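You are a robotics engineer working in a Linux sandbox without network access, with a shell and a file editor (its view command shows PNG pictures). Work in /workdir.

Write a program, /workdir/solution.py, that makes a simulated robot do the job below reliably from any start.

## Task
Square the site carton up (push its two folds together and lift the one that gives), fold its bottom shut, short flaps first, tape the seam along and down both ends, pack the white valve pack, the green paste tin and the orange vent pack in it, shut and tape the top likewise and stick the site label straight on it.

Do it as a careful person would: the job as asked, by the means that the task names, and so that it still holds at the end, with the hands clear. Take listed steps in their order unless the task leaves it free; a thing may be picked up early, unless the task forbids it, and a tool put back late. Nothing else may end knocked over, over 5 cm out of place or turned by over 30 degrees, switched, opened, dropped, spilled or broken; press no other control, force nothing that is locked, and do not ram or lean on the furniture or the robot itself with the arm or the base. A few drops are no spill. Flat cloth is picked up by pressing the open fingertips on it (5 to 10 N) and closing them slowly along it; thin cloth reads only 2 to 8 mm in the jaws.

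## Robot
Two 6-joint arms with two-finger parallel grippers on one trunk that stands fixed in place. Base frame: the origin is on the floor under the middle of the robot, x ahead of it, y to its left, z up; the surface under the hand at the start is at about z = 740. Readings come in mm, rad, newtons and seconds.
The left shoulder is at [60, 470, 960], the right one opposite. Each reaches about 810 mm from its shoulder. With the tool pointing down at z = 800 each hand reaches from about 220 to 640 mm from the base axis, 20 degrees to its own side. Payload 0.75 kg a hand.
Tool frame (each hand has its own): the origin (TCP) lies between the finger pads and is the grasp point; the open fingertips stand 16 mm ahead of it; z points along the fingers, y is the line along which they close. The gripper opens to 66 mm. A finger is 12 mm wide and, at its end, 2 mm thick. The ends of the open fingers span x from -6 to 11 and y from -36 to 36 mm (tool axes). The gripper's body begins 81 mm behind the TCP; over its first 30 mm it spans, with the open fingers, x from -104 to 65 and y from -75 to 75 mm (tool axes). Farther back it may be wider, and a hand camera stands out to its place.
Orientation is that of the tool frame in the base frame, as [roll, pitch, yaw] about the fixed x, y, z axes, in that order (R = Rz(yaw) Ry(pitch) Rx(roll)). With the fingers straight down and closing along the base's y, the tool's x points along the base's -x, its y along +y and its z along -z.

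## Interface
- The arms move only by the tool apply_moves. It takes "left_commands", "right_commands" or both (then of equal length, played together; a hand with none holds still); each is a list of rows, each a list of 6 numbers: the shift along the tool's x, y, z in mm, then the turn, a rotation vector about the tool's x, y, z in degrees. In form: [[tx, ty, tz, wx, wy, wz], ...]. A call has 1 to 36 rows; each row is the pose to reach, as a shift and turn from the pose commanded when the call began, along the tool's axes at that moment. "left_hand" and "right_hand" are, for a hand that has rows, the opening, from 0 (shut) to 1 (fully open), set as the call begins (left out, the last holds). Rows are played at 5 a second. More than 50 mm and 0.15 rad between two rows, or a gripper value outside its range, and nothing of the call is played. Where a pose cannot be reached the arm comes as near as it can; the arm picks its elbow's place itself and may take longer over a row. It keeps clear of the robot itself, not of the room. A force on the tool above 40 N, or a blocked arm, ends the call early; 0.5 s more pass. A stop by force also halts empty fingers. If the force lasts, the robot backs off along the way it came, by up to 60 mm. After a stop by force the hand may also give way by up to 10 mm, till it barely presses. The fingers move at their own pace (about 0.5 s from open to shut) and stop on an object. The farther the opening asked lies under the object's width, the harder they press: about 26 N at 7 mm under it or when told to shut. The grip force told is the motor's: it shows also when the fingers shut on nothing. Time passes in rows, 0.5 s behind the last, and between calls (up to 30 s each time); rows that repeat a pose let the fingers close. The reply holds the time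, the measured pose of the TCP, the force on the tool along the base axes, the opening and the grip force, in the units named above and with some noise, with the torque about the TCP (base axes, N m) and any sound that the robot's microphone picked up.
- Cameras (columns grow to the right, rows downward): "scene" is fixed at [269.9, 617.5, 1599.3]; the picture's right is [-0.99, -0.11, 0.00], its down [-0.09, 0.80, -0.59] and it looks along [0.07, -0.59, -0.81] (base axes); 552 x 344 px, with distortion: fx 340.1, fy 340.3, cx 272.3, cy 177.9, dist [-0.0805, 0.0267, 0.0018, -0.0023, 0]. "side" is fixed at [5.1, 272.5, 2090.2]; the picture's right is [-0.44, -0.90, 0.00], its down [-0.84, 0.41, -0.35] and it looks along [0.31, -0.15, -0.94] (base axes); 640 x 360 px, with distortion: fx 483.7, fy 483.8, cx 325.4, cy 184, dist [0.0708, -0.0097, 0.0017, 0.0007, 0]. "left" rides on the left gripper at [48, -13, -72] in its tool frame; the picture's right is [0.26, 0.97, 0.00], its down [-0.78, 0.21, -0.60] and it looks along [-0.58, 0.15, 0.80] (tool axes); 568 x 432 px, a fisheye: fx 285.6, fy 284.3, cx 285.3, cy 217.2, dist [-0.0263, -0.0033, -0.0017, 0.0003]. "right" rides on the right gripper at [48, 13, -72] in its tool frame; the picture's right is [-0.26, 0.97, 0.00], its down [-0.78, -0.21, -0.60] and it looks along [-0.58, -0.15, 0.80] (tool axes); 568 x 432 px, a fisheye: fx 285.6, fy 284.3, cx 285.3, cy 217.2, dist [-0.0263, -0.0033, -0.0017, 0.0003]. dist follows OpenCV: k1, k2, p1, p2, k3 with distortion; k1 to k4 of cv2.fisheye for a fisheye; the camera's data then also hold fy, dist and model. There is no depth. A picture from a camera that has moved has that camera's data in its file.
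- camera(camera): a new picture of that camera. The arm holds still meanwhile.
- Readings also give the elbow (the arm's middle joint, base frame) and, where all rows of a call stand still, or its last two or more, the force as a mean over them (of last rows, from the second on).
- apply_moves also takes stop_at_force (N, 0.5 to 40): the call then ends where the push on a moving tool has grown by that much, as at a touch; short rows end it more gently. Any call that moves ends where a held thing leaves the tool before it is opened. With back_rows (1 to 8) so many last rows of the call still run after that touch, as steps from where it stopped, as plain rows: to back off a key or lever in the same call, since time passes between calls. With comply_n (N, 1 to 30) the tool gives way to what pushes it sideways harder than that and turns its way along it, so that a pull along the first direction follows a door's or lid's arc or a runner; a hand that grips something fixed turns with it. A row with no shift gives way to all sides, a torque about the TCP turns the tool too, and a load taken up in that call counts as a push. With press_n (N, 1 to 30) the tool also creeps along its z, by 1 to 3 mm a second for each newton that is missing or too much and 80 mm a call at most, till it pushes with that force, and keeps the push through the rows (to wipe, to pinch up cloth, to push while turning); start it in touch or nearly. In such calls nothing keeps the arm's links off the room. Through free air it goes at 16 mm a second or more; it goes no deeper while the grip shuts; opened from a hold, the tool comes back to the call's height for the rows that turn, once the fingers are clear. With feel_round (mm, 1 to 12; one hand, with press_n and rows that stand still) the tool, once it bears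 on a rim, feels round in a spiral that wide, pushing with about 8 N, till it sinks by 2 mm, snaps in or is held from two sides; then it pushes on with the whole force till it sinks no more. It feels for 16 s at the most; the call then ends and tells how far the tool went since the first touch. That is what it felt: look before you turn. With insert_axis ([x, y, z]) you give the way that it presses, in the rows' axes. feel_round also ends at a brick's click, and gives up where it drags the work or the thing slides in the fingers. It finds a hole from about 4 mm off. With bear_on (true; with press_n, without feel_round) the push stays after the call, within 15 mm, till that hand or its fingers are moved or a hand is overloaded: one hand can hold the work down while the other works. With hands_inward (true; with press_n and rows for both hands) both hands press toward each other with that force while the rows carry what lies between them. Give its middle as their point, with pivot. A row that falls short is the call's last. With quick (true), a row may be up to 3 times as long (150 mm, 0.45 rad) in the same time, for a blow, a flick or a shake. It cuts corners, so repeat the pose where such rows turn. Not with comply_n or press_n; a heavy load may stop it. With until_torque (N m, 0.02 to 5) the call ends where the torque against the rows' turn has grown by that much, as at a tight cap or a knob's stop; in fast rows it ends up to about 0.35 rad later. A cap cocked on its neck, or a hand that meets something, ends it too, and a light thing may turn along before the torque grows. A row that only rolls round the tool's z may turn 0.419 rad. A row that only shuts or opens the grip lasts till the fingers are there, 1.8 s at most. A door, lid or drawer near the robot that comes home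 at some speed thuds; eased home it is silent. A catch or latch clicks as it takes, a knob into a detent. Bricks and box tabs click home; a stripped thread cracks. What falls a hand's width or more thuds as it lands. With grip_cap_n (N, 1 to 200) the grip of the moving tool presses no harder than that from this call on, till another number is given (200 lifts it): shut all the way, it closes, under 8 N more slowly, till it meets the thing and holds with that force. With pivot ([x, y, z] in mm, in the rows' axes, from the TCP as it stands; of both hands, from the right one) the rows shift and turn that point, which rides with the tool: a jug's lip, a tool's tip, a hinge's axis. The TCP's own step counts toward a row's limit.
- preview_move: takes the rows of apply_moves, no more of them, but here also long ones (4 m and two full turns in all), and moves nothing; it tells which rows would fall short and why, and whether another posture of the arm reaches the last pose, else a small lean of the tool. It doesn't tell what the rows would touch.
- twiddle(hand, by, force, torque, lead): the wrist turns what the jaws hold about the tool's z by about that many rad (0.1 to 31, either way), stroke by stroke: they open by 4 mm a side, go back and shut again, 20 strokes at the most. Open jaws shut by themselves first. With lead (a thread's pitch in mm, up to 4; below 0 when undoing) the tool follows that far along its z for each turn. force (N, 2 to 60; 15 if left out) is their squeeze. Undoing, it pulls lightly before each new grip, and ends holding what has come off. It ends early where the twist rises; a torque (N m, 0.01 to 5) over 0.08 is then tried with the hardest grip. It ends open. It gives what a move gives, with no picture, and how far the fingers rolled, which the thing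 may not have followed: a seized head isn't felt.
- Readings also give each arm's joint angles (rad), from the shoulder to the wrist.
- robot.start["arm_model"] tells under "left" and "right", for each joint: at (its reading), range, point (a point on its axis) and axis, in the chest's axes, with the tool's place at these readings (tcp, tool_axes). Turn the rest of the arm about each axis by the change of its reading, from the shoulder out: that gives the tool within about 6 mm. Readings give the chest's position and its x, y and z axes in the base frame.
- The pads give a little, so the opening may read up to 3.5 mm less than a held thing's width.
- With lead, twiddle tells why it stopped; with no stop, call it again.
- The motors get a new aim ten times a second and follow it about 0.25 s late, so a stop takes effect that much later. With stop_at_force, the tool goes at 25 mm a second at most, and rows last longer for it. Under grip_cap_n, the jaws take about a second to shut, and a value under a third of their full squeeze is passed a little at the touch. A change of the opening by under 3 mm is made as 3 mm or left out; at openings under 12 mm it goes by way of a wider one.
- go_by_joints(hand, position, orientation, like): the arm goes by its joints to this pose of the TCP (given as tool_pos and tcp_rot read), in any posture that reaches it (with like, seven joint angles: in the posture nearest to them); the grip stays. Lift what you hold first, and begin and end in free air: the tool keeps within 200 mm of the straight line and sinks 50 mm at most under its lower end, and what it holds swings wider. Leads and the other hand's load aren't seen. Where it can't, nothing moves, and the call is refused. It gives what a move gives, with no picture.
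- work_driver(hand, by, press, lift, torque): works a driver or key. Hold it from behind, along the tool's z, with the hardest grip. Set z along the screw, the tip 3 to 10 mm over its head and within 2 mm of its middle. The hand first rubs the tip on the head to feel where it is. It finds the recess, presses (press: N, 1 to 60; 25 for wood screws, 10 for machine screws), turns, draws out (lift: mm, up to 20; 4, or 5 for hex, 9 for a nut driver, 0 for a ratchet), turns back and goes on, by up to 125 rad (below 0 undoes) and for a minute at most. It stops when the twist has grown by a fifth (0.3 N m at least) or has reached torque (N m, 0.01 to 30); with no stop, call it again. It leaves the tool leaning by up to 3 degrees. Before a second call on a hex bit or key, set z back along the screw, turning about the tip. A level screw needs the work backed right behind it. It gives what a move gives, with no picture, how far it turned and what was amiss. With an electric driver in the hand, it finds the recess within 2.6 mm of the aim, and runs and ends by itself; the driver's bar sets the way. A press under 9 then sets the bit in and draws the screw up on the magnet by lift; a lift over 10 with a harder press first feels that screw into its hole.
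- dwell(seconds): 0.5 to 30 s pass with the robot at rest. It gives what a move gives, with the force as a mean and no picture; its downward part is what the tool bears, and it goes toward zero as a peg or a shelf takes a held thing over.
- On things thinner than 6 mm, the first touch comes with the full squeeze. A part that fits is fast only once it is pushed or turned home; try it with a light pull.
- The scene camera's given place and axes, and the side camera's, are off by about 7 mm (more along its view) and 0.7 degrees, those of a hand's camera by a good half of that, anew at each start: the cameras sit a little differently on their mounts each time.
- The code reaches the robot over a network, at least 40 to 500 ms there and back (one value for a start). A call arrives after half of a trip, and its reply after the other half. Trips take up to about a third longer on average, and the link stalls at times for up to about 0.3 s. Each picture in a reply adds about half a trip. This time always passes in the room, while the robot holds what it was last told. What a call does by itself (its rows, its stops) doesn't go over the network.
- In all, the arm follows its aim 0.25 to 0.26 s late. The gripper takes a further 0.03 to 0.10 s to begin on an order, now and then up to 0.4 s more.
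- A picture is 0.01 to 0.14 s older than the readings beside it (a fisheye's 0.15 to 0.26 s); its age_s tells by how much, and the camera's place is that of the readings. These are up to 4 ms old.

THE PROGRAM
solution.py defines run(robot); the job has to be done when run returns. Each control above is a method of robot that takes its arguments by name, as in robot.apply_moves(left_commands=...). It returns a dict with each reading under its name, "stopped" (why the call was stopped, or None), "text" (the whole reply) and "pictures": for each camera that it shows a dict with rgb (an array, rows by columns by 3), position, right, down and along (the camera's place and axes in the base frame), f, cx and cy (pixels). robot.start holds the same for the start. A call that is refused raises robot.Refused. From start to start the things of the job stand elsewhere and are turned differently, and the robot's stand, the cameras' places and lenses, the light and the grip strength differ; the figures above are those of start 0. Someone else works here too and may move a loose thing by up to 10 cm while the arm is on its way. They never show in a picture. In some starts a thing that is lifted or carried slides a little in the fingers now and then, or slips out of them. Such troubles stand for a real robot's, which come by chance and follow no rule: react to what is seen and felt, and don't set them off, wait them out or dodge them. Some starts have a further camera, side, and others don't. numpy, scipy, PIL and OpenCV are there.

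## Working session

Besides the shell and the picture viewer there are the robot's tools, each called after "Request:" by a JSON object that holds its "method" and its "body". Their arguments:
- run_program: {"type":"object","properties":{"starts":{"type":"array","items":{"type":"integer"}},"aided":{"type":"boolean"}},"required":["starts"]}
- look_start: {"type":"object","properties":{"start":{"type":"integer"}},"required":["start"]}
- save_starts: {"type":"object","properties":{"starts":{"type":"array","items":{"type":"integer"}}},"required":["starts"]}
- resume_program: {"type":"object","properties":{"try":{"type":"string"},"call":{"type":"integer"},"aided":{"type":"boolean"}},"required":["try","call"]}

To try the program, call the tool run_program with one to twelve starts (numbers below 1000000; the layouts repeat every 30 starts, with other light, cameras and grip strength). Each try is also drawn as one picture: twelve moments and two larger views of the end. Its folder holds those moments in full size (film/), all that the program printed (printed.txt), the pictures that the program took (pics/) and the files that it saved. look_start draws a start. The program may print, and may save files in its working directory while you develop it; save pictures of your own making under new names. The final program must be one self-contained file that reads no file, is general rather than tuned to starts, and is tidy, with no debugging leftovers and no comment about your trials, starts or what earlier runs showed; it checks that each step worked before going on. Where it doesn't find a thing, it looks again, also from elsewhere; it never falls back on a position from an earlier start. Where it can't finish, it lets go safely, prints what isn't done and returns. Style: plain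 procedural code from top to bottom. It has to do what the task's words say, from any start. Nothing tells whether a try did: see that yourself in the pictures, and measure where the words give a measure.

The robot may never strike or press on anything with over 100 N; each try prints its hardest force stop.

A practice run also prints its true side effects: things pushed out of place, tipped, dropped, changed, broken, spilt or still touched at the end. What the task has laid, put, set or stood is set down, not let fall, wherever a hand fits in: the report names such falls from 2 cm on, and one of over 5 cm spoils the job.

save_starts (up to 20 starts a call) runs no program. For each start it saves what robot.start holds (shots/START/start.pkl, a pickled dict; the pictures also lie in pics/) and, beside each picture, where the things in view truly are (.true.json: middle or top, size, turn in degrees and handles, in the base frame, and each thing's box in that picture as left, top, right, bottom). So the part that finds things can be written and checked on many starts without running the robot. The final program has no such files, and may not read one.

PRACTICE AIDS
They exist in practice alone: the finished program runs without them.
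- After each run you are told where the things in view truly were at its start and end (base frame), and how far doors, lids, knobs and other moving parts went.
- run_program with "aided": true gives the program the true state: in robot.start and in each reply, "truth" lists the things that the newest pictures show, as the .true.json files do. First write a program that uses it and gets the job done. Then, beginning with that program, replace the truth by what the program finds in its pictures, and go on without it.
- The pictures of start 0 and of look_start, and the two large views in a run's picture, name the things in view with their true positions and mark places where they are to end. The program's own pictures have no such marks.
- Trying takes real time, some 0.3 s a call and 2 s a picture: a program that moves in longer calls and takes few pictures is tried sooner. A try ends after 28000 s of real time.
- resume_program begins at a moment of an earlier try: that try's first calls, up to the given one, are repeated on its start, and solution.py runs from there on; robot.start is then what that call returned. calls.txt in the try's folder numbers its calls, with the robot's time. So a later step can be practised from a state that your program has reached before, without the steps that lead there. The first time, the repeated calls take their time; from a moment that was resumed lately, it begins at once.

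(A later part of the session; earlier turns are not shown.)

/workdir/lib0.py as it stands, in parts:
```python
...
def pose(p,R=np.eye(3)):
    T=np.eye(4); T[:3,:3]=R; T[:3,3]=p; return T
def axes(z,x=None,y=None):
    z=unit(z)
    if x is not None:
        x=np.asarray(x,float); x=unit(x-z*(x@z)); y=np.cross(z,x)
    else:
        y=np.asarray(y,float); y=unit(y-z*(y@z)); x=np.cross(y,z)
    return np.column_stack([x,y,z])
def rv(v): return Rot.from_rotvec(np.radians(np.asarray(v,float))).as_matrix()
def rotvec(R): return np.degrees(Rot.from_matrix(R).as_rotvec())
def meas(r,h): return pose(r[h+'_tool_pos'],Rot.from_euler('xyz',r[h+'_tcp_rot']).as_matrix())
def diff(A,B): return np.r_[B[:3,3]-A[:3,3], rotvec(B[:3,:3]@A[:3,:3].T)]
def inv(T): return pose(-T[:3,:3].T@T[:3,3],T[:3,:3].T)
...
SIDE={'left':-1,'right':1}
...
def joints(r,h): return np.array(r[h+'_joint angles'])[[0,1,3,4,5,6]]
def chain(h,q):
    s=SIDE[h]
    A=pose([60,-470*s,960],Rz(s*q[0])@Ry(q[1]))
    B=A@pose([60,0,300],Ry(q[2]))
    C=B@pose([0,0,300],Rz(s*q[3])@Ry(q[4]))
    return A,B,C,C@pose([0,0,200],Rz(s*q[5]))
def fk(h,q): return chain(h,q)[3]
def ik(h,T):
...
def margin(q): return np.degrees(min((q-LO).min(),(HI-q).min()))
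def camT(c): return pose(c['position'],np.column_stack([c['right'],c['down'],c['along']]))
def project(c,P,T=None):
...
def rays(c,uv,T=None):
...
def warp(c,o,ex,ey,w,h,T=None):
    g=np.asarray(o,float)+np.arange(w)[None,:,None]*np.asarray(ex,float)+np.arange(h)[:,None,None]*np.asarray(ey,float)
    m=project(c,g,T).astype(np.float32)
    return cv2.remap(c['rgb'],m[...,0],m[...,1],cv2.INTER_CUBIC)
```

View /workdir/view/a.png

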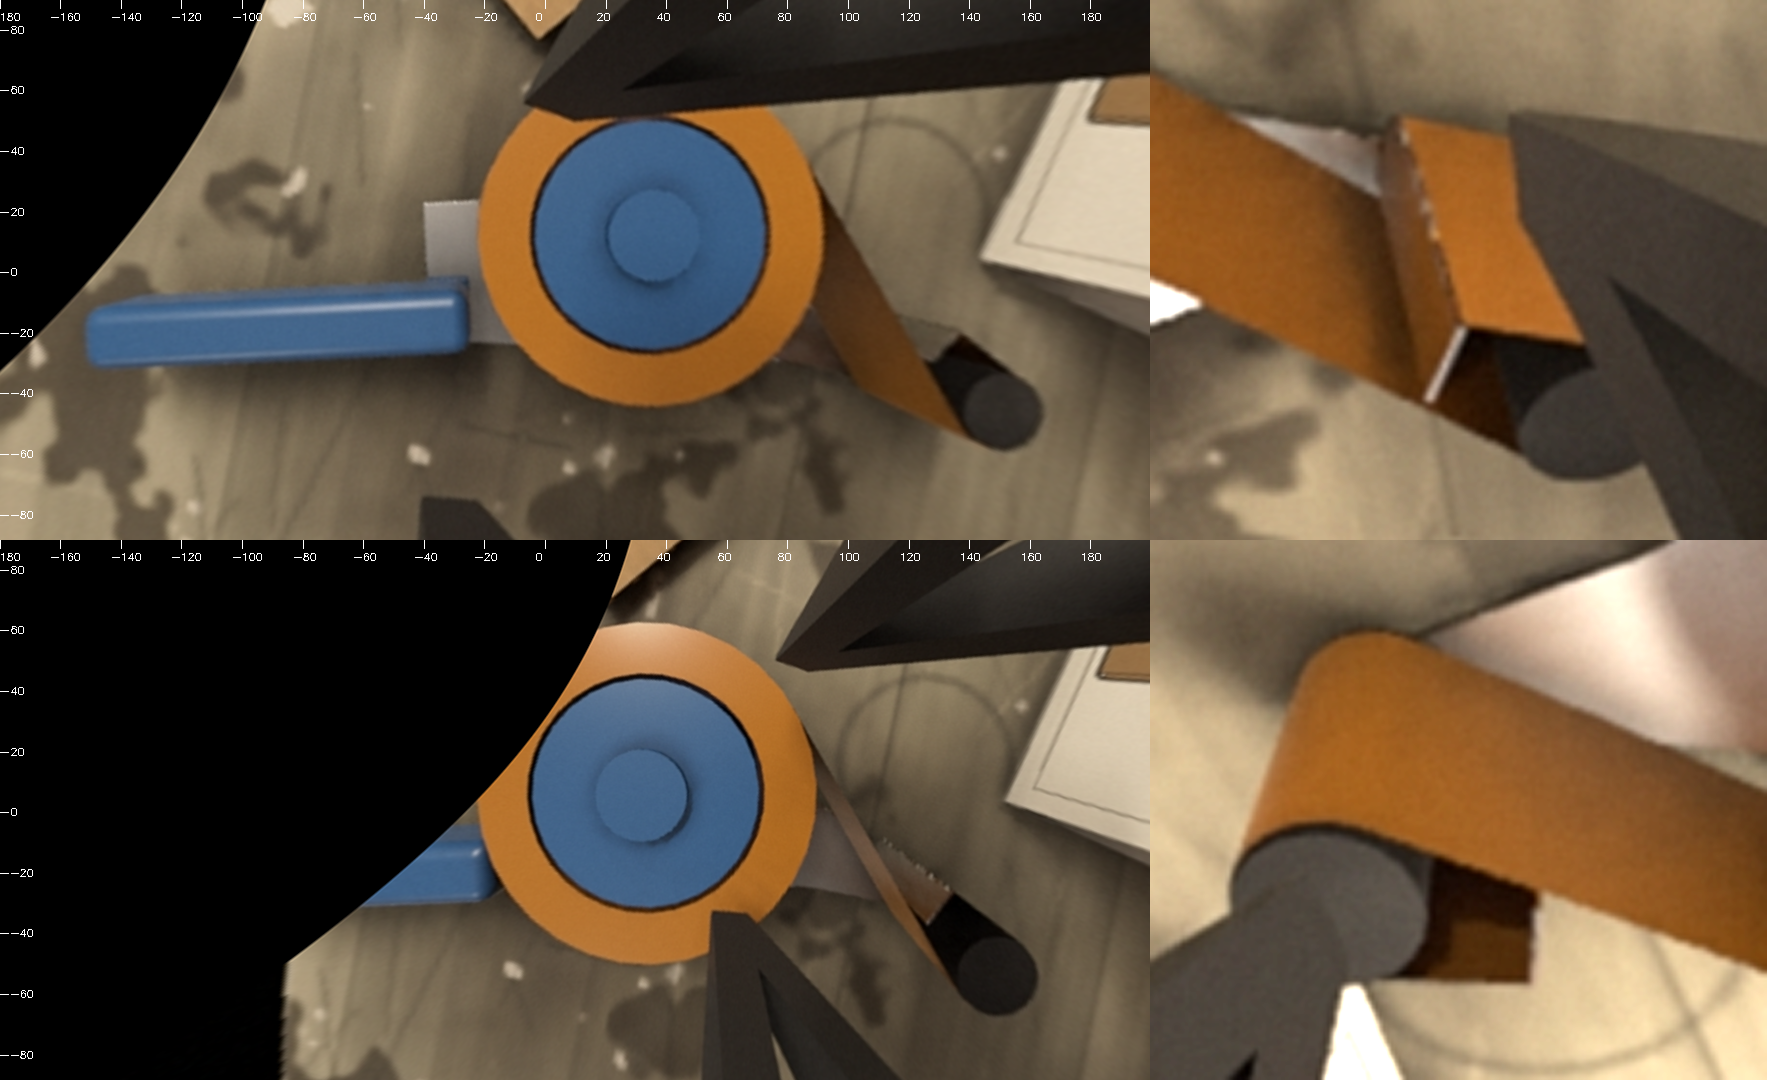

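```bash
cd /workdir
cat > exp.py <<'E'
import sys; sys.path.insert(0,'/workdir')
from lib0 import *
def run(robot):
    rng=np.random.default_rng(int(abs(robot.start['left_tool_pos'][0])*10))
    log=[]
    def rec(h,q,r,pic=None): log.append(dict(h=h,qc=q,q=joints(r,h),T=meas(r,h),F=r[h+'_force'],M=r[h+'_moment'],pic=pic))
    park={'left':np.array([-0.2,-0.2,1.7,0,1.6,0.]),'right':np.array([-0.2,-0.2,1.7,0,1.6,0.])}
    cur={}
    for h in SIDE:
        T=fk(h,park[h]); r=robot.go_by_joints(hand=h,position=T[:3,3].tolist(),orientation=Rot.from_matrix(T[:3,:3]).as_euler('xyz').tolist()); cur[h]=park[h]
    def safe(h,q):
        T=fk(h,q); P=np.array([[0,0,16],[-104,75,-81],[-104,-75,-81],[65,75,-81],[65,-75,-81],[-104,0,-140],[0,0,-200]])@T[:3,:3].T+T[:3,3]
        return P[:,2].min()>865 and P[:,0].max()<600 and P[:,0].min()>170
    def jmove(h,q):
        n=int(np.abs(q-cur[h]).sum()/0.085)+2
        Ts=[fk(h,cur[h]+(q-cur[h])*k/n) for k in range(n+1)]
        while len(Ts)>1:
            rows=[]
            for T in Ts[1:37]:
                D=inv(Ts[0])@T; rows.append(np.r_[D[:3,3],rotvec(D[:3,:3])].tolist())
            r=robot.apply_moves(**{h+'_commands':rows}); Ts=Ts[len(rows):]
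            if r['stopped']: print('stopped',r['stopped'])
        cur[h]=q; return r
    for h in SIDE:
        s=SIDE[h]; n=0
        while n<26:
            p=[rng.uniform(280,540),-s*rng.uniform(-50,420),rng.uniform(885,1000)]
            R=rv([rng.uniform(-45,45),rng.uniform(-45,45),0])@rv([0,0,rng.uniform(-180,180)])@axes(-Z,x=-X)
            S=ik(h,pose(p,R))
            if not S or margin(S[0])<10 or S[0][4]<0.35: continue
            q=S[0]; a=R@np.array([-0.58,-0.15*s,0.8]); c=p+R@np.array([48,13*s,-72])
            if a[2]>-0.6: continue
            hit=c+a*(740-c[2])/a[2]
            if not(280<hit[0]<600 and abs(hit[1])<420): continue
            if not all(safe(h,cur[h]+(q-cur[h])*t) for t in np.linspace(0.3,1,12)): continue
            r=jmove(h,q); rec(h,q,r)
            r=robot.dwell(seconds=0.5)
            r=robot.camera(camera=h); rec(h,q,r,r['pictures'][h]); n+=1
        jmove(h,park[h])
    pickle.dump(log,open('log.pkl','wb'))
    print(r['clock'])
E
cp exp.py solution.py
```

```text
(no output)
```

Request:
{"method": "run_program", "body": {"starts": [4,25]}}

```text
start 4: the program crashed; ended at 12 s after 5 calls; force stops 0; side effects: none; picture: runs/005_start4/film.png
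truly, at the start (base frame, mm): site carton middle [415.0, -75.0, 742.0], turned -90.0 degrees; white valve pack middle [558.0, 272.0, 759.0], turned -89.0 degrees; site carton inside top [370.0, -75.0, 818.0], turned -90.0 degrees; green paste tin middle [315.0, 92.0, 758.0], turned 2.0 degrees; orange vent pack middle [402.0, 265.0, 756.0], turned -163.0 degrees; site label middle [530.0, 150.0, 815.0], turned -90.0 degrees; label feeder middle [556.0, 150.0, 777.0], turned -90.0 degrees; site carton left bottom flap middle [330.0, -40.0, 748.0], turned to 0.0 degrees (shut 90.0, open 0.0); site carton front bottom flap middle [326.0, -75.0, 742.0], turned to 0.0 degrees (shut 90.0, open 0.0); site carton back bottom flap middle [326.0, -225.0, 751.0], turned to 0.0 degrees (shut 90.0, open 0.0); site carton left wall middle [415.0, -40.0, 748.0], turned to 2.0 degrees (shut 90.0, open 0.0); site carton right bottom flap middle [330.0, -260.0, 744.0], turned to -0.0 degrees (shut 90.0, open 0.0); site carton back wall middle [415.0, -225.0, 751.0], turned to 178.0 degrees (shut 90.0, open 0.0); site carton right wall middle [415.0, -260.0, 744.0], turned to 2.0 degrees (shut 90.0, open 0.0); site carton left top flap middle [500.0, -40.0, 748.0], turned to 0.0 degrees (shut 90.0, open 0.0); site carton front top flap middle [504.0, -75.0, 742.0], turned to 0.0 degrees (shut 90.0, open 0.0)
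truly, at the end (base frame, mm): site carton middle [415.0, -75.0, 742.0], turned -90.0 degrees; white valve pack middle [558.0, 272.0, 759.0], turned -89.0 degrees; site carton inside top [370.0, -75.0, 818.0], turned -90.0 degrees; green paste tin middle [315.0, 92.0, 758.0], turned 2.0 degrees; orange vent pack middle [402.0, 265.0, 756.0], turned -163.0 degrees; site label middle [530.0, 150.0, 815.0], turned -90.0 degrees; label feeder middle [556.0, 150.0, 777.0], turned -90.0 degrees; blue tape gun middle [419.0, -481.0, 769.0], turned 10.0 degrees; site carton left wall middle [415.0, -40.0, 748.0], turned to 2.0 degrees (shut 90.0, open 0.0); site carton left top flap middle [500.0, -40.0, 748.0], turned to 0.0 degrees (shut 90.0, open 0.0); site carton left bottom flap middle [330.0, -40.0, 748.0], turned to 0.0 degrees (shut 90.0, open 0.0); site carton front top flap middle [504.0, -75.0, 742.0], turned to 0.0 degrees (shut 90.0, open 0.0); site carton front bottom flap middle [326.0, -75.0, 742.0], turned to 0.0 degrees (shut 90.0, open 0.0); site carton right bottom flap middle [330.0, -260.0, 744.0], turned to -0.0 degrees (shut 90.0, open 0.0); site carton right wall middle [415.0, -260.0, 744.0], turned to 2.0 degrees (shut 90.0, open 0.0); site carton back bottom flap middle [326.0, -225.0, 751.0], turned to 0.0 degrees (shut 90.0, open 0.0)
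truly, parts that move: site carton left bottom flap turns from 90 (shut) to 0 (open) degrees: 0 at the start, 0 to 0 on the way, 0 at the end; site carton front bottom flap turns from 90 (shut) to 0 (open) degrees: 0 at the start, 0 to 0 on the way, 0 at the end; site carton back bottom flap turns from 90 (shut) to 0 (open) degrees: 0 at the start, 0 to 0 on the way, 0 at the end; site carton left wall turns from 90 (shut) to 0 (open) degrees: 2 at the start, 2 to 2 on the way, 2 at the end; site carton right bottom flap turns from 90 (shut) to 0 (open) degrees: -0 at the start, -0 to -0 on the way, -0 at the end; site carton back wall turns from 90 (shut) to 0 (open) degrees: 178 at the start, 178 to 178 on the way, 178 at the end; site carton right wall turns from 90 (shut) to 0 (open) degrees: 2 at the start, 2 to 2 on the way, 2 at the end; site carton left top flap turns from 90 (shut) to 0 (open) degrees: 0 at the start, 0 to 0 on the way, 0 at the end
Traceback (most recent call last):
  File "solution.py", line 38, in run
    r=robot.camera(camera=h); rec(h,q,r,r['pictures'][h]); n+=1
                              ~~~^^^^^^^^^^^^^^^^^^^^^^^^
  File "solution.py", line 6, in rec
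    def rec(h,q,r,pic=None): log.append(dict(h=h,qc=q,q=joints(r,h),T=meas(r,h),F=r[h+'_force'],M=r[h+'_moment'],pic=pic))
                                                        ~~~~~~^^^^^
  File "/workdir/lib0.py", line 25, in joints
    def joints(r,h): return np.array(r[h+'_joint angles'])[[0,1,3,4,5,6]]
                                     ~^^^^^^^^^^^^^^^^^^^
KeyError: 'left_joint angles'

start 25: the program crashed; ended at 15 s after 6 calls; force stops 0; side effects: none; picture: runs/005_start25/film.png
truly, at the start (base frame, mm): site carton middle [465.0, -125.0, 742.0], turned -90.0 degrees; white valve pack middle [349.0, 205.0, 759.0], turned -178.0 degrees; site carton inside top [420.0, -125.0, 818.0], turned -90.0 degrees; green paste tin middle [459.0, 198.0, 758.0], turned -135.0 degrees; orange vent pack middle [460.0, 80.0, 756.0], turned -95.0 degrees; site label middle [580.0, 100.0, 815.0], turned -90.0 degrees; site carton front bottom flap middle [376.0, -125.0, 742.0], turned to 0.0 degrees (shut 90.0, open 0.0); site carton left bottom flap middle [380.0, -90.0, 748.0], turned to 0.0 degrees (shut 90.0, open 0.0); site carton back bottom flap middle [376.0, -275.0, 751.0], turned to 0.0 degrees (shut 90.0, open 0.0); site carton right bottom flap middle [380.0, -310.0, 744.0], turned to -0.0 degrees (shut 90.0, open 0.0); label feeder middle [606.0, 100.0, 777.0], turned -90.0 degrees; site carton left wall middle [465.0, -90.0, 748.0], turned to 2.0 degrees (shut 90.0, open 0.0); site carton back wall middle [465.0, -275.0, 751.0], turned to 178.0 degrees (shut 90.0, open 0.0); site carton left top flap middle [550.0, -90.0, 748.0], turned to 0.0 degrees (shut 90.0, open 0.0); site carton front top flap middle [554.0, -125.0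, 742.0], turned to 0.0 degrees (shut 90.0, open 0.0); site carton back top flap middle [554.0, -275.0, 751.0], turned to 0.0 degrees (shut 90.0, open 0.0)
truly, at the end (base frame, mm): site carton middle [465.0, -125.0, 742.0], turned -90.0 degrees; white valve pack middle [349.0, 205.0, 759.0], turned -178.0 degrees; site carton inside top [420.0, -125.0, 818.0], turned -90.0 degrees; green paste tin middle [459.0, 198.0, 758.0], turned -135.0 degrees; orange vent pack middle [460.0, 80.0, 756.0], turned -95.0 degrees; site label middle [580.0, 100.0, 815.0], turned -90.0 degrees; label feeder middle [606.0, 100.0, 777.0], turned -90.0 degrees; blue tape gun middle [469.0, -531.0, 769.0], turned 10.0 degrees; site carton right bottom flap middle [380.0, -310.0, 744.0], turned to -0.0 degrees (shut 90.0, open 0.0); site carton right wall middle [465.0, -310.0, 744.0], turned to 2.0 degrees (shut 90.0, open 0.0); site carton back bottom flap middle [376.0, -275.0, 751.0], turned to 0.0 degrees (shut 90.0, open 0.0); site carton left wall middle [465.0, -90.0, 748.0], turned to 2.0 degrees (shut 90.0, open 0.0); site carton left bottom flap middle [380.0, -90.0, 748.0], turned to 0.0 degrees (shut 90.0, open 0.0); site carton back wall middle [465.0, -275.0, 751.0], turned to 178.0 degrees (shut 90.0, open 0.0); site carton left top flap middle [550.0, -90.0, 748.0], turned to 0.0 degrees (shut 90.0, open 0.0)
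truly, parts that move: site carton front bottom flap turns from 90 (shut) to 0 (open) degrees: 0 at the start, 0 to 0 on the way, 0 at the end; site carton left bottom flap turns from 90 (shut) to 0 (open) degrees: 0 at the start, 0 to 0 on the way, 0 at the end; site carton back bottom flap turns from 90 (shut) to 0 (open) degrees: 0 at the start, 0 to 0 on the way, 0 at the end; site carton right bottom flap turns from 90 (shut) to 0 (open) degrees: -0 at the start, -0 to -0 on the way, -0 at the end; site carton left wall turns from 90 (shut) to 0 (open) degrees: 2 at the start, 2 to 2 on the way, 2 at the end; site carton back wall turns from 90 (shut) to 0 (open) degrees: 178 at the start, 178 to 178 on the way, 178 at the end; site carton left top flap turns from 90 (shut) to 0 (open) degrees: 0 at the start, 0 to 0 on the way, 0 at the end; site carton front top flap turns from 90 (shut) to 0 (open) degrees: 0 at the start, 0 to 0 on the way, 0 at the end
Traceback (most recent call last):
  File "solution.py", line 38, in run
    r=robot.camera(camera=h); rec(h,q,r,r['pictures'][h]); n+=1
                              ~~~^^^^^^^^^^^^^^^^^^^^^^^^
  File "solution.py", line 6, in rec
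    def rec(h,q,r,pic=None): log.append(dict(h=h,qc=q,q=joints(r,h),T=meas(r,h),F=r[h+'_force'],M=r[h+'_moment'],pic=pic))
                                                        ~~~~~~^^^^^
  File "/workdir/lib0.py", line 25, in joints
    def joints(r,h): return np.array(r[h+'_joint angles'])[[0,1,3,4,5,6]]
                                     ~^^^^^^^^^^^^^^^^^^^
KeyError: 'left_joint angles'
```

```bash
ls /workdir/runs
```

```text
003_start0
004_start0
005_start25
005_start4
```

```bash
cd /workdir; sed -i "s/r=robot.camera(camera=h); rec(h,q,r,r\['pictures'\]\[h\]); n+=1/c=robot.camera(camera=h); rec(h,q,r,c['pictures'][h]); n+=1/" exp.py; cp exp.py solution.py
```

```text
(no output)
```

Request:
{"method": "run_program", "body": {"starts": [4,25], "aided": true}}

```text
start 4: the program ran to its end; ended at 681 s after 207 calls; force stops 0; side effects: none; picture: runs/006_start4/film.png
truly, at the start (base frame, mm): site carton middle [415.0, -75.0, 742.0], turned -90.0 degrees; white valve pack middle [558.0, 272.0, 759.0], turned -89.0 degrees; site carton inside top [370.0, -75.0, 818.0], turned -90.0 degrees; green paste tin middle [315.0, 92.0, 758.0], turned 2.0 degrees; orange vent pack middle [402.0, 265.0, 756.0], turned -163.0 degrees; site label middle [530.0, 150.0, 815.0], turned -90.0 degrees; label feeder middle [556.0, 150.0, 777.0], turned -90.0 degrees; site carton left bottom flap middle [330.0, -40.0, 748.0], turned to 0.0 degrees (shut 90.0, open 0.0); site carton front bottom flap middle [326.0, -75.0, 742.0], turned to 0.0 degrees (shut 90.0, open 0.0); site carton back bottom flap middle [326.0, -225.0, 751.0], turned to 0.0 degrees (shut 90.0, open 0.0); site carton left wall middle [415.0, -40.0, 748.0],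 turned to 2.0 degrees (shut 90.0, open 0.0); site carton right bottom flap middle [330.0, -260.0, 744.0], turned to -0.0 degrees (shut 90.0, open 0.0); site carton back wall middle [415.0, -225.0, 751.0], turned to 178.0 degrees (shut 90.0, open 0.0); site carton right wall middle [415.0, -260.0, 744.0], turned to 2.0 degrees (shut 90.0, open 0.0); site carton left top flap middle [500.0, -40.0, 748.0], turned to 0.0 degrees (shut 90.0, open 0.0); site carton front top flap middle [504.0, -75.0, 742.0], turned to 0.0 degrees (shut 90.0, open 0.0)
truly, at the end (base frame, mm): white valve pack middle [558.0, 272.0, 759.0], turned -89.0 degrees; site carton inside top [370.0, -75.0, 818.0], turned -90.0 degrees; green paste tin middle [315.0, 92.0, 758.0], turned 2.0 degrees; orange vent pack middle [402.0, 265.0, 756.0], turned -163.0 degrees; site label middle [530.0, 150.0, 815.0], turned -90.0 degrees; blue tape gun middle [419.0, -481.0, 769.0], turned 10.0 degrees; site carton right bottom flap middle [330.0, -260.0, 744.0], turned to -0.0 degrees (shut 90.0, open 0.0); site carton right wall middle [415.0, -260.0, 744.0], turned to 2.0 degrees (shut 90.0, open 0.0); site carton back bottom flap middle [326.0, -225.0, 751.0], turned to 0.0 degrees (shut 90.0, open 0.0); site carton back wall middle [415.0, -225.0, 751.0], turned to 178.0 degrees (shut 90.0, open 0.0); site carton right top flap middle [500.0, -260.0, 744.0], turned to -0.0 degrees (shut 90.0, open 0.0)
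truly, parts that move: site carton left bottom flap turns from 90 (shut) to 0 (open) degrees: 0 at the start, 0 to 0 on the way, 0 at the end; site carton front bottom flap turns from 90 (shut) to 0 (open) degrees: 0 at the start, 0 to 0 on the way, 0 at the end; site carton back bottom flap turns from 90 (shut) to 0 (open) degrees: 0 at the start, 0 to 0 on the way, 0 at the end; site carton left wall turns from 90 (shut) to 0 (open) degrees: 2 at the start, 2 to 2 on the way, 2 at the end; site carton right bottom flap turns from 90 (shut) to 0 (open) degrees: -0 at the start, -0 to -0 on the way, -0 at the end; site carton back wall turns from 90 (shut) to 0 (open) degrees: 178 at the start, 178 to 178 on the way, 178 at the end; site carton right wall turns from 90 (shut) to 0 (open) degrees: 2 at the start, 2 to 2 on the way, 2 at the end; site carton left top flap turns from 90 (shut) to 0 (open) degrees: 0 at the start, 0 to 0 on the way, 0 at the end
669.1

start 25: the program ran to its end; ended at 672 s after 207 calls; force stops 0; side effects: none; picture: runs/006_start25/film.png
truly, at the start (base frame, mm): site carton middle [465.0, -125.0, 742.0], turned -90.0 degrees; white valve pack middle [349.0, 205.0, 759.0], turned -178.0 degrees; site carton inside top [420.0, -125.0, 818.0], turned -90.0 degrees; green paste tin middle [459.0, 198.0, 758.0], turned -135.0 degrees; orange vent pack middle [460.0, 80.0, 756.0], turned -95.0 degrees; site label middle [580.0, 100.0, 815.0], turned -90.0 degrees; site carton front bottom flap middle [376.0, -125.0, 742.0], turned to 0.0 degrees (shut 90.0, open 0.0); site carton left bottom flap middle [380.0, -90.0, 748.0], turned to 0.0 degrees (shut 90.0, open 0.0); site carton back bottom flap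 middle [376.0, -275.0, 751.0], turned to 0.0 degrees (shut 90.0, open 0.0); site carton right bottom flap middle [380.0, -310.0, 744.0], turned to -0.0 degrees (shut 90.0, open 0.0); label feeder middle [606.0, 100.0, 777.0], turned -90.0 degrees; site carton left wall middle [465.0, -90.0, 748.0], turned to 2.0 degrees (shut 90.0, open 0.0); site carton back wall middle [465.0, -275.0, 751.0], turned to 178.0 degrees (shut 90.0, open 0.0); site carton left top flap middle [550.0, -90.0, 748.0], turned to 0.0 degrees (shut 90.0, open 0.0); site carton front top flap middle [554.0, -125.0, 742.0], turned to 0.0 degrees (shut 90.0, open 0.0); site carton back top flap middle [554.0, -275.0, 751.0], turned to 0.0 degrees (shut 90.0, open 0.0)
truly, at the end (base frame, mm): site carton middle [465.0, -125.0, 742.0], turned -90.0 degrees; white valve pack middle [349.0, 205.0, 759.0], turned -178.0 degrees; site carton inside top [420.0, -125.0, 818.0], turned -90.0 degrees; green paste tin middle [459.0, 198.0, 758.0], turned -135.0 degrees; orange vent pack middle [460.0, 80.0, 756.0], turned -95.0 degrees; site label middle [580.0, 100.0, 815.0], turned -90.0 degrees; blue tape gun middle [469.0, -531.0, 769.0], turned 10.0 degrees; site carton right bottom flap middle [380.0, -310.0, 744.0], turned to -0.0 degrees (shut 90.0, open 0.0); site carton right wall middle [465.0, -310.0, 744.0], turned to 2.0 degrees (shut 90.0, open 0.0); site carton back bottom flap middle [376.0, -275.0, 751.0], turned to 0.0 degrees (shut 90.0, open 0.0); site carton back wall middle [465.0, -275.0, 751.0], turned to 178.0 degrees (shut 90.0, open 0.0)
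truly, parts that move: site carton front bottom flap turns from 90 (shut) to 0 (open) degrees: 0 at the start, 0 to 0 on the way, 0 at the end; site carton left bottom flap turns from 90 (shut) to 0 (open) degrees: 0 at the start, 0 to 0 on the way, 0 at the end; site carton back bottom flap turns from 90 (shut) to 0 (open) degrees: 0 at the start, 0 to 0 on the way, 0 at the end; site carton right bottom flap turns from 90 (shut) to 0 (open) degrees: -0 at the start, -0 to -0 on the way, -0 at the end; site carton left wall turns from 90 (shut) to 0 (open) degrees: 2 at the start, 2 to 2 on the way, 2 at the end; site carton back wall turns from 90 (shut) to 0 (open) degrees: 178 at the start, 178 to 178 on the way, 178 at the end; site carton left top flap turns from 90 (shut) to 0 (open) degrees: 0 at the start, 0 to 0 on the way, 0 at the end; site carton front top flap turns from 90 (shut) to 0 (open) degrees: 0 at the start, 0 to 0 on the way, 0 at the end
658.9
```

```bash
ls /workdir/runs
```

```text
003_start0
004_start0
005_start25
005_start4
006_start25
006_start4
```

```bash
cd /workdir; cat >> lib0.py <<'E'
def joint_axes(h,q):
    s=SIDE[h]; A,B,C,T=chain(h,q)
    o=np.array([A[:3,3],A[:3,3],B[:3,3],C[:3,3],C[:3,3],C[:3,3]])
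    a=np.array([s*Z,A[:3,1],B[:3,1],s*B[:3,2],C[:3,1],s*C[:3,2]])
    return o,a,(A,B,C,T)
def jac(h,q):
    o,a,F=joint_axes(h,q); p=F[3][:3,3]
    return np.vstack([np.cross(a,p-o).T,a.T])
def grav_basis(h,q):
    o,a,(A,B,C,T)=joint_axes(h,q)
    cols=[]
    for first,vec in ((1,A[:3,2]),(1,A[:3,0]),(2,B[:3,2]),(4,C[:3,2]),(5,T[:3,0])):
        t=a@np.cross(vec,-Z); t[first+1:]=0; cols.append(t)
    return np.array(cols).T
E
python3 - <<'E'
from lib0 import *
np.set_printoptions(precision=2)
for run in ('006_start4','006_start25'):
  L=pickle.load(open(f'runs/{run}/log.pkl','rb'))
  for h in SIDE:
    E=[e for e in L if e['h']==h and e['pic'] is not None]
    E0=[e for e in L if e['h']==h and e['pic'] is None]
    print(run,h,'settle',np.abs(np.array([diff(a['T'],b['T']) for a,b in zip(E,E0)])).max(0))
    qc=np.array([e['qc'] for e in E]); q=np.array([e['q'] for e in E]); d=np.degrees(q-qc)
    sg=np.sign(np.diff(np.vstack([[-0.2,-0.2,1.7,0,1.6,0.],qc]),axis=0))
    G=np.array([grav_basis(h,x) for x in q])
    for j in range(6):
        A=np.c_[G[:,j,:],sg[:,j],np.ones(len(E))]
        c=np.linalg.lstsq(A,d[:,j],rcond=None)[0]
        print(j,'std %.2f res %.2f'%(d[:,j].std(),(d[:,j]-A@c).std()),c)
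    print('F',np.array([e['F'] for e in E]).std(0),np.array([e['F'] for e in E]).mean(0))
E
```

```text
006_start4 left settle [1.1  1.1  0.8  0.23 0.13 0.42]
0 std 0.22 res 0.14 [ 0.    0.    0.    0.    0.   -0.17 -0.02]
1 std 0.61 res 0.13 [ 1.47  1.45 -0.61  0.25  0.   -0.71 -0.22]
2 std 0.43 res 0.20 [ 0.    0.    1.36 -0.09  0.07 -0.32 -0.82]
3 std 0.30 res 0.14 [ 0.   -0.    0.    0.37 -0.16 -0.2   0.08]
4 std 0.31 res 0.16 [ 0.    0.    0.    0.31 -0.07 -0.24 -0.06]
5 std 0.29 res 0.20 [ 0.   -0.    0.   -0.   -0.17 -0.2  -0.05]
F [6.47 6.28 1.68] [-0.13  1.01 -0.29]
006_start4 right settle [0.6  0.9  0.7  0.31 0.36 0.4 ]
0 std 0.19 res 0.12 [ 0.    0.   -0.    0.    0.   -0.14 -0.  ]
1 std 0.56 res 0.22 [ 0.83  0.56 -0.29  0.    0.07 -0.59  0.48]
2 std 0.48 res 0.20 [ 0.   -0.    1.61  0.01 -0.06 -0.39 -1.16]
3 std 0.31 res 0.15 [ 0.    0.    0.    0.45 -0.13 -0.15  0.  ]
4 std 0.25 res 0.18 [ 0.   -0.   -0.    0.39 -0.03 -0.14  0.03]
5 std 0.25 res 0.19 [ 0.   -0.    0.    0.   -0.2  -0.16 -0.03]
F [6.06 6.52 1.53] [ 0.3  -1.16 -0.56]
006_start25 left settle [0.5  0.9  0.4  0.2  0.26 0.29]
0 std 0.15 res 0.10 [ 0.    0.   -0.    0.   -0.   -0.11 -0.04]
1 std 0.67 res 0.17 [ 1.68  3.07  0.2  -0.05  0.03 -0.7  -2.59]
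2 std 0.67 res 0.38 [ 0.    0.    2.99  0.43 -0.17 -0.47 -2.32]
3 std 0.28 res 0.12 [ 0.   -0.   -0.    0.52 -0.06 -0.1  -0.02]
4 std 0.29 res 0.20 [ 0.    0.    0.   -0.1   0.08 -0.21 -0.1 ]
5 std 0.25 res 0.19 [ 0.    0.    0.    0.    0.01 -0.17 -0.04]
F [6.78 5.35 1.15] [ 0.16  0.73 -0.66]
006_start25 right settle [1.   0.5  0.4  0.17 0.21 0.21]
0 std 0.16 res 0.09 [ 0.    0.    0.    0.   -0.   -0.14  0.01]
1 std 0.68 res 0.10 [ 1.92  4.02 -0.8  -0.04  0.01 -0.68 -2.57]
2 std 0.57 res 0.26 [ 0.    0.    4.08  0.05  0.13 -0.36 -3.36]
3 std 0.37 res 0.27 [ 0.   -0.    0.    0.35 -0.1  -0.17 -0.  ]
4 std 0.35 res 0.21 [ 0.    0.    0.    0.34 -0.16 -0.21 -0.02]
5 std 0.36 res 0.29 [ 0.    0.    0.   -0.   -0.05 -0.2  -0.06]
F [6.65 6.06 1.22] [ 1.01  0.83 -1.28]
```

```bash
cd /workdir; cat > tools/ba.py <<'E'
import sys; sys.path.insert(0,'/workdir')
from lib0 import *
from scipy.optimize import least_squares
from scipy.sparse import lil_matrix
from scipy.sparse.csgraph import connected_components
from scipy.sparse import coo_matrix
def finger_mask(pics):
    S=np.array([cv2.GaussianBlur(p['rgb'].astype(np.float32).mean(2),(0,0),1) for p in pics])
    m=(np.percentile(S,90,axis=0)>95).astype(np.uint8)
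    return cv2.erode(m,np.ones((9,9)))
def feats(c,mask,s=0.9):
    o=np.array([215,-750,740.]); w,h=int(560/s),int(1350/s)
    im=warp(c,o,X*s,Y*s,w,h)
    cm=dict(c); cm['rgb']=mask*255; m=warp(cm,o,X*s,Y*s,w,h)>250
    g=o+np.arange(w)[None,:,None]*X*s+np.arange(h)[:,None,None]*Y*s
    v=g-np.array(c['position']); d=np.linalg.norm(v,axis=2)
    m&=(-v[...,2]/d>0.5)
    gray=cv2.cvtColor(im,cv2.COLOR_RGB2GRAY)
    gray=cv2.GaussianBlur(gray,(0,0),0.8)
    kp,de=cv2.SIFT_create(contrastThreshold=0.008,edgeThreshold=8).detectAndCompute(gray,cv2.erode(m.astype(np.uint8),np.ones((11,11))))
    P=np.array([o+k.pt[0]*s*X+k.pt[1]*s*Y for k in kp]).reshape(-1,3)
    return P,de,project(c,P),im
def run(path):
    L=[e for e in pickle.load(open(path+'/log.pkl','rb')) if e['pic'] is not None]
    M={h:finger_mask([e['pic'] for e in L if e['h']==h]) for h in SIDE}
    F=[feats(e['pic'],M[e['h']]) for e in L]
    off=np.cumsum([0]+[len(f[0]) for f in F]); ed=[]
    for i in range(len(L)):
        for j in range(i):
            if len(F[i][0])<8 or len(F[j][0])<8: continue
            D=np.linalg.norm(F[i][0][:,None]-F[j][0][None],axis=2)<60
            if D.sum()<50: continue
            a,b=F[i][1],F[j][1]; S=(a*a).sum(1)[:,None]+(b*b).sum(1)[None]-2*a@b.T; S[~D]=1e9
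            k=S.argmin(1); s2=np.partition(S,1,axis=1)
            ok=np.where((s2[:,0]<0.6*s2[:,1])&(s2[:,0]<250**2)&(S.argmin(0)[k]==np.arange(len(k))))[0]
            if len(ok)<14: continue
            H,inl=cv2.findHomography(F[i][0][ok,:2],F[j][0][k[ok],:2],cv2.RANSAC,1.3)
            if H is None or inl.sum()<14: continue
            ok=ok[inl.ravel()>0]; ed+=[(i,j,F[i][2][ok][:60],F[j][2][k[ok]][:60])] if len(ok)<60 else [(i,j,F[i][2][ok][::len(ok)//40],F[j][2][k[ok]][::len(ok)//40])]
    print('pairs',len(ed),'deg',np.bincount([x for e in ed for x in e[:2]],minlength=len(L)))
    T0=[camT(e['pic']) for e in L]
    I=np.concatenate([[e[0]]*len(e[2]) for e in ed]); J=np.concatenate([[e[1]]*len(e[2]) for e in ed])
    A=np.vstack([rays(L[e[0]]['pic'],e[2],np.eye(4)) for e in ed]); B=np.vstack([rays(L[e[1]]['pic'],e[3],np.eye(4)) for e in ed])
    R0=np.array([T[:3,:3] for T in T0]); p0=np.array([T[:3,3] for T in T0])
    def res(x):
        x=x.reshape(-1,6); R=Rot.from_rotvec(np.radians(x[:,3:])).as_matrix()@R0; p=p0+x[:,:3]
        def hit(I,A):
            d=np.einsum('nij,nj->ni',R[I],A); return p[I]+d*((740-p[I,2])/d[:,2])[:,None]
        sc=(p[:,2].mean()-740)/(p0[:,2].mean()-740)
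        return np.r_[((hit(I,A)-hit(J,B))[:,:2]/sc).ravel()/0.5,(x/[30,30,30,8,8,8]).ravel()]
    n=len(L); x=np.zeros(6*n)
    for it in range(12):
        r=res(x); w=1/np.sqrt(1+(r/ (20 if it<3 else 1.5))**2); w[-6*n:]=1
        Jm=np.empty((len(r),6*n),np.float32)
        for k in range(6*n):
            y=x.copy(); y[k]+=1e-3; Jm[:,k]=(res(y)-r)/1e-3*w
        Jd=Jm.astype(float); x-=np.linalg.solve(Jd.T@Jd,Jd.T@(r*w)); del Jd
    print('res',np.median(np.abs(res(x)))*0.5)
    x=x.reshape(-1,6); deg=np.bincount([v for e in ed for v in e[:2]],minlength=n)
    for e,T,d,g in zip(L,T0,x,deg): e['cam']=pose(T[:3,3]+d[:3],rv(d[3:])@T[:3,:3]); e['deg']=g; e['err']=d
    pickle.dump(L,open(path+'/ba.pkl','wb'))
    acc=0;cnt=0
    for e in L:
        if e['deg']<2: continue
        o=[850,650,740]; im=warp(e['pic'],o,-Y*1.0,-X*1.0,1450,700,e['cam']).astype(np.float32)
        cm=dict(e['pic']); cm['rgb']=M[e['h']]*255; m=(warp(cm,o,-Y,-X,1450,700,e['cam'])>250)
        g=np.array(o)-np.arange(1450)[None,:,None]*Y-np.arange(700)[:,None,None]*X; v=g-e['cam'][:3,3]; w=m*(-v[...,2]/np.linalg.norm(v,axis=2))**8
        acc=acc+im*w[...,None]; cnt=cnt+w
    cv2.imwrite(path+'/mosaic.png',(acc/(cnt[...,None]+1e-9))[:,:,::-1])
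    for h in SIDE: print(h,np.array([e['err'] for e in L if e['h']==h and e['deg']>2]).mean(0),np.array([e['err'] for e in L if e['h']==h and e['deg']>2]).std(0))
if __name__=='__main__':
    for p in sys.argv[1:]: run(p)
E
time python3 tools/ba.py runs/006_start4 runs/006_start25
```

```text
pairs 757 deg [32 27 26 28 25 28 30 22 36 49 39 45 28 27 27 18 24 25 38 24 27 25 23 27 28 37 33 33 36 25 37 25 30 22 11 46 30 26 42  5 31 21 23 34 25 35 29 27 20 32 30 41]
res 0.2696261980199125
left [-18.2   2.4  -0.6   0.6  -1.7   3.5] [9.1 5.6 2.8 0.9 1.  0.6]
right [18.2 -2.4 -5.3 -0.4  1.5  3.9] [8.3 8.4 2.5 0.9 0.5 0.6]
pairs 774 deg [29 46 21 24 41 25 27 31 44 23 28 26 22 28 25 26 47 25 25 25 41 24 32 25 25 30 29 21 39 26 28 30 32 23 26 30 27 40 36 31 28 27 18 27 32 29 46 31 32 32 30 33]
res 0.31829491302484736
left [21.2  0.1 -1.1 -0.4 -0.2 -3.8] [13.9  7.3  1.   1.1  0.9  0.3]
right [-21.2  -0.1  -1.6   1.9   2.4  -8. ] [13.9 11.3  4.   1.3  0.7  0.8][ WARN:0@77.223] global loadsave.cpp:1063 imwrite_ Unsupported depth image for selected encoder is fallbacked to CV_8U.

real	3m21.528s
user	5m9.004s
sys	0m13.769s
```

View /workdir/runs/006_start4/mosaic.png

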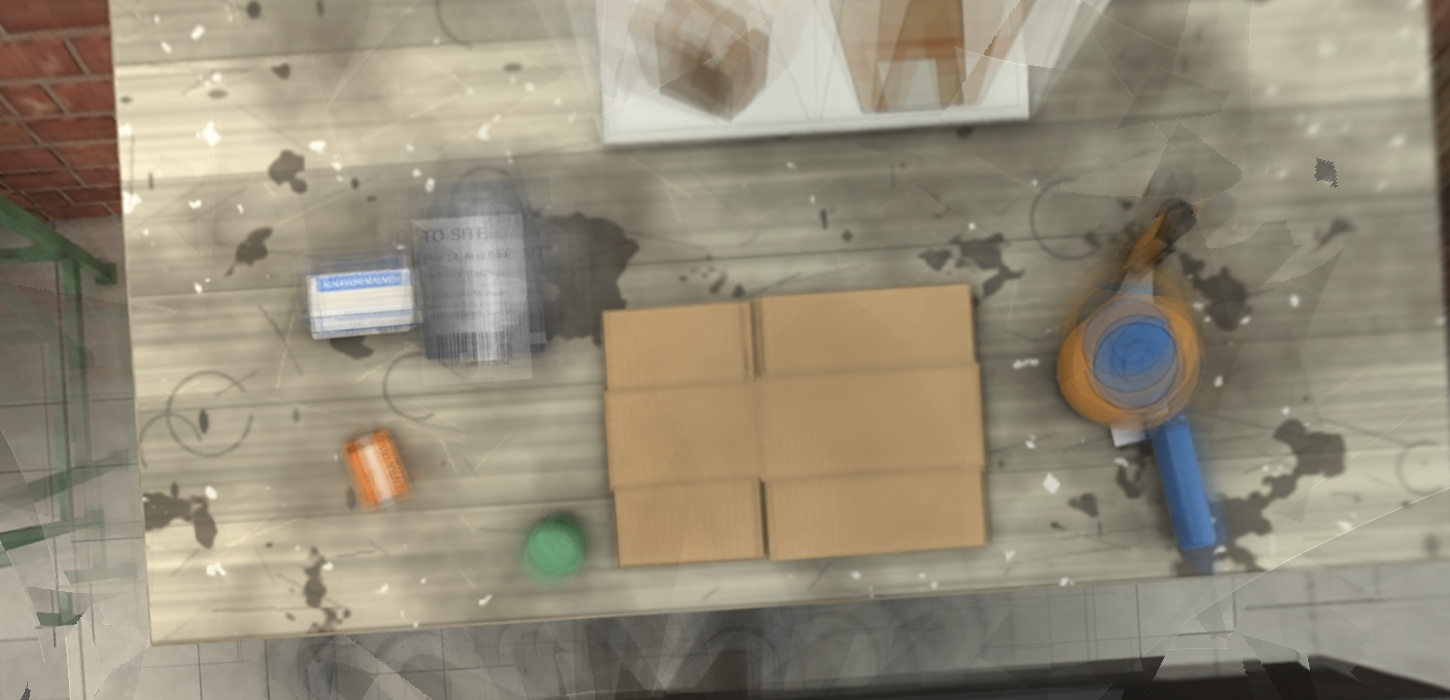

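```bash
cd /workdir; cat > tools/fitm.py <<'E'
import sys; sys.path.insert(0,'/workdir')
from lib0 import *
from scipy.optimize import least_squares
np.set_printoptions(precision=2)
for path in sys.argv[1:]:
    L=pickle.load(open(path+'/ba.pkl','rb'))
    prev={h:np.array([-0.2,-0.2,1.7,0,1.6,0.]) for h in SIDE}
    for e in L:
        e['sg']=np.sign(e['qc']-prev[e['h']]); prev[e['h']]=e['qc']; e['G']=grav_basis(e['h'],e['q']); e['mount']=inv(e['T'])@camT(e['pic'])
        e['tau']=e['G']@np.array([1,0.15,0.75,0.3,-0.03]); e['qq']=ik(e['h'],e['T'])[0]
    L=[e for e in L if e['deg']>8]
    for name,use in (('off',[0]),('off+mount',[0,1]),('+grav',[0,1,2]),('+sign grav',[0,1,2,3]),('+backlash',[0,1,2,3,4]),('+sincos',[0,1,2,3,4,5,6]),('off mount sincos',[0,1,5,6])):
        def unpack(x):
            P=np.zeros((2,7,6)); P[:,use]=x[4:].reshape(2,-1,6); return P
        def res(x,raw=False):
            G=pose([x[0],x[1],0],rv([0,0,x[2]])); P=unpack(x); out=[]
            for e in L:
                p=P[(SIDE[e['h']]+1)//2]
                dq=p[0]+p[2]*e['tau']+p[3]*np.tanh(e['tau']/0.02)+p[4]*e['sg']+p[5]*np.sin(e['q'])+p[6]*np.cos(e['q'])
                T=fk(e['h'],e['qq']+np.radians(dq))@pose(p[1][:3],rv(p[1][3:]))@e['mount']
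                C=e['cam'].copy(); C[:3,3]=(C[:3,3]-[400,0,740])*(1+x[3]/100)+[400,0,740]
                out.append(diff(G@C,T))
            out=np.array(out)
            if raw: return out
            return np.r_[(out/[1,1,1,.25,.25,.25]).ravel(),(P/np.array([[4]*6,[3,3,3,.4,.4,.4],[3]*6,[1]*6,[1]*6,[2]*6,[2]*6])).ravel()]
        s=least_squares(res,np.zeros(4+12*len(use)),max_nfev=8)
        print(path[-8:],name,'rms',res(s.x,True).std(0),'gauge',s.x[:4])
        if name in('off+mount','+backlash'): 
            for k in (0,1): print('   ',' '.join(str(v) for v in unpack(s.x)[k,use]))
E
OMP_NUM_THREADS=1 python3 tools/fitm.py runs/006_start4 runs/006_start25
```

```text
6_start4 off rms [4.05 4.   2.02 0.32 0.29 0.37] gauge [ 0.61 19.84 -4.57 -0.33]
6_start4 off+mount rms [0.5  0.47 0.77 0.12 0.11 0.08] gauge [ 2.38 20.65 -4.3  -1.05]
    [ 1.12  0.25 -0.09 -1.87 -1.06  1.41] [-2.38  5.6   1.97 -0.36 -0.03 -0.01]
    [-0.93 -0.24  0.39  0.84  1.47 -1.06] [-2.02 -7.12  9.27  0.09  0.03 -0.01]
6_start4 +grav rms [0.49 0.42 0.69 0.12 0.11 0.07] gauge [ 2.15 20.63 -4.26 -1.03]
6_start4 +sign grav rms [0.49 0.43 0.69 0.12 0.11 0.06] gauge [ 2.15 20.63 -4.26 -1.03]
6_start4 +backlash rms [0.5  0.43 0.67 0.11 0.1  0.07] gauge [ 2.18 20.59 -4.26 -1.03]
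    [ 1.12 -0.13  0.02 -1.87 -1.12  1.45] [-2.49  5.63  1.86 -0.33 -0.03 -0.01] [ 0.    0.24  0.05 -0.72 -0.81  0.01] [-0.   -0.01  0.    0.01  0.01  0.  ] [-0.    0.02  0.03  0.01  0.    0.  ]
    [-0.91 -0.22  0.56  0.85  1.48 -1.07] [-2.08 -7.12  9.13  0.09 -0.   -0.01] [ 0.    0.01 -0.32 -0.45 -0.02 -0.05] [-0.   -0.01  0.04  0.08  0.    0.02] [ 0.   -0.01  0.01  0.07  0.02  0.  ]
6_start4 +sincos rms [0.48 0.41 0.64 0.1  0.1  0.06] gauge [ 2.2  20.55 -4.26 -0.91]
6_start4 off mount sincos rms [0.47 0.4  0.7  0.11 0.11 0.06] gauge [ 2.24 20.5  -4.27 -0.94]
_start25 off rms [2.05 2.71 1.08 0.37 0.33 0.14] gauge [  2.93 -43.65   5.61   0.63]
_start25 off+mount rms [1.05 1.83 0.87 0.28 0.27 0.08] gauge [  3.46 -44.2    5.53   0.99]
    [ 0.34 -0.05 -0.06  0.17 -0.65  2.36] [ 2.96 -0.39 -0.34 -0.09 -0.31 -0.02]
    [-1.64  0.3  -0.16  3.25  1.44 -0.21] [-0.18  1.42 -2.4   0.2   0.36 -0.  ]
_start25 +grav rms [1.05 1.8  0.72 0.26 0.26 0.1 ] gauge [  3.99 -44.08   5.53   0.99]
_start25 +sign grav rms [1.04 1.79 0.72 0.26 0.25 0.12] gauge [  3.96 -44.07   5.53   0.98]
_start25 +backlash rms [1.04 1.76 0.72 0.26 0.25 0.12] gauge [  3.98 -44.06   5.53   0.99]
    [ 0.3   0.38 -0.24  0.18 -0.66  2.31] [ 3.2  -0.45 -0.52 -0.1  -0.26 -0.02] [ 0.   -0.3   0.13  0.48  0.11  0.13] [-0.    0.02 -0.02  0.06  0.02  0.03] [-0.03 -0.01 -0.04  0.04 -0.01  0.01]
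    [-1.65  0.73 -0.02  3.24  1.48 -0.18] [-0.2   1.44 -2.54  0.21  0.31 -0.  ] [-0.   -0.32 -0.36 -0.26  0.53 -0.64] [ 0.    0.05 -0.   -0.02 -0.04 -0.33] [-0.   -0.02 -0.01  0.05  0.06  0.05]
_start25 +sincos rms [0.94 1.62 0.57 0.24 0.24 0.13] gauge [  3.57 -43.88   5.5    0.94]
_start25 off mount sincos rms [1.04 1.75 0.78 0.25 0.26 0.12] gauge [  3.88 -43.78   5.52   1.  ]
```

```bash
cd /workdir
python3 - <<'E'
from lib0 import *
Ms={('006_start4','left'):[-2.38,5.6,1.97,-0.36,-0.03,-0.01],('006_start4','right'):[-2.02,-7.12,9.27,0.09,0.03,-0.01],('006_start25','left'):[2.96,-0.39,-0.34,-0.09,-0.31,-0.02],('006_start25','right'):[-0.18,1.42,-2.4,0.2,0.36,-0.]}
out=[]
for (run,h),m in Ms.items():
    L=[e for e in pickle.load(open(f'runs/{run}/log.pkl','rb')) if e['h']==h and e['pic'] is not None]
    im=np.median([e['pic']['rgb'] for e in L],axis=0); im=np.clip(im*1.8,0,255).astype(np.uint8)[:,:,::-1]
    im=cv2.resize(im[100:260,140:430],None,fx=3,fy=3,interpolation=cv2.INTER_CUBIC)
    e=L[0]; M=inv(e['T'])@camT(e['pic']); print(M[:3,3],e['pic']['f'],e['pic']['cx'])
    for col,MM in (((0,0,255),M),((0,255,0),pose(m[:3],rv(m[3:]))@M)):
        for p in project(e['pic'],[[x,y,16] for x in(-6,6) for y in(-33,33)],MM):
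            cv2.circle(im,(int((p[0]-140+.5)*3),int((p[1]-100+.5)*3)),3,col,-1)
    out.append(im)
cv2.imwrite('view/a.png',np.vstack([np.hstack(out[:2]),np.hstack(out[2:])]))
E
```

```text
[ 48.  -12.6 -71.8] 285.6 285.3
[ 48.4  12.3 -72.8] 285.6 285.3
[ 47.9 -13.  -71.6] 285.6 285.3
[ 48.3  12.3 -73.6] 285.6 285.3
```

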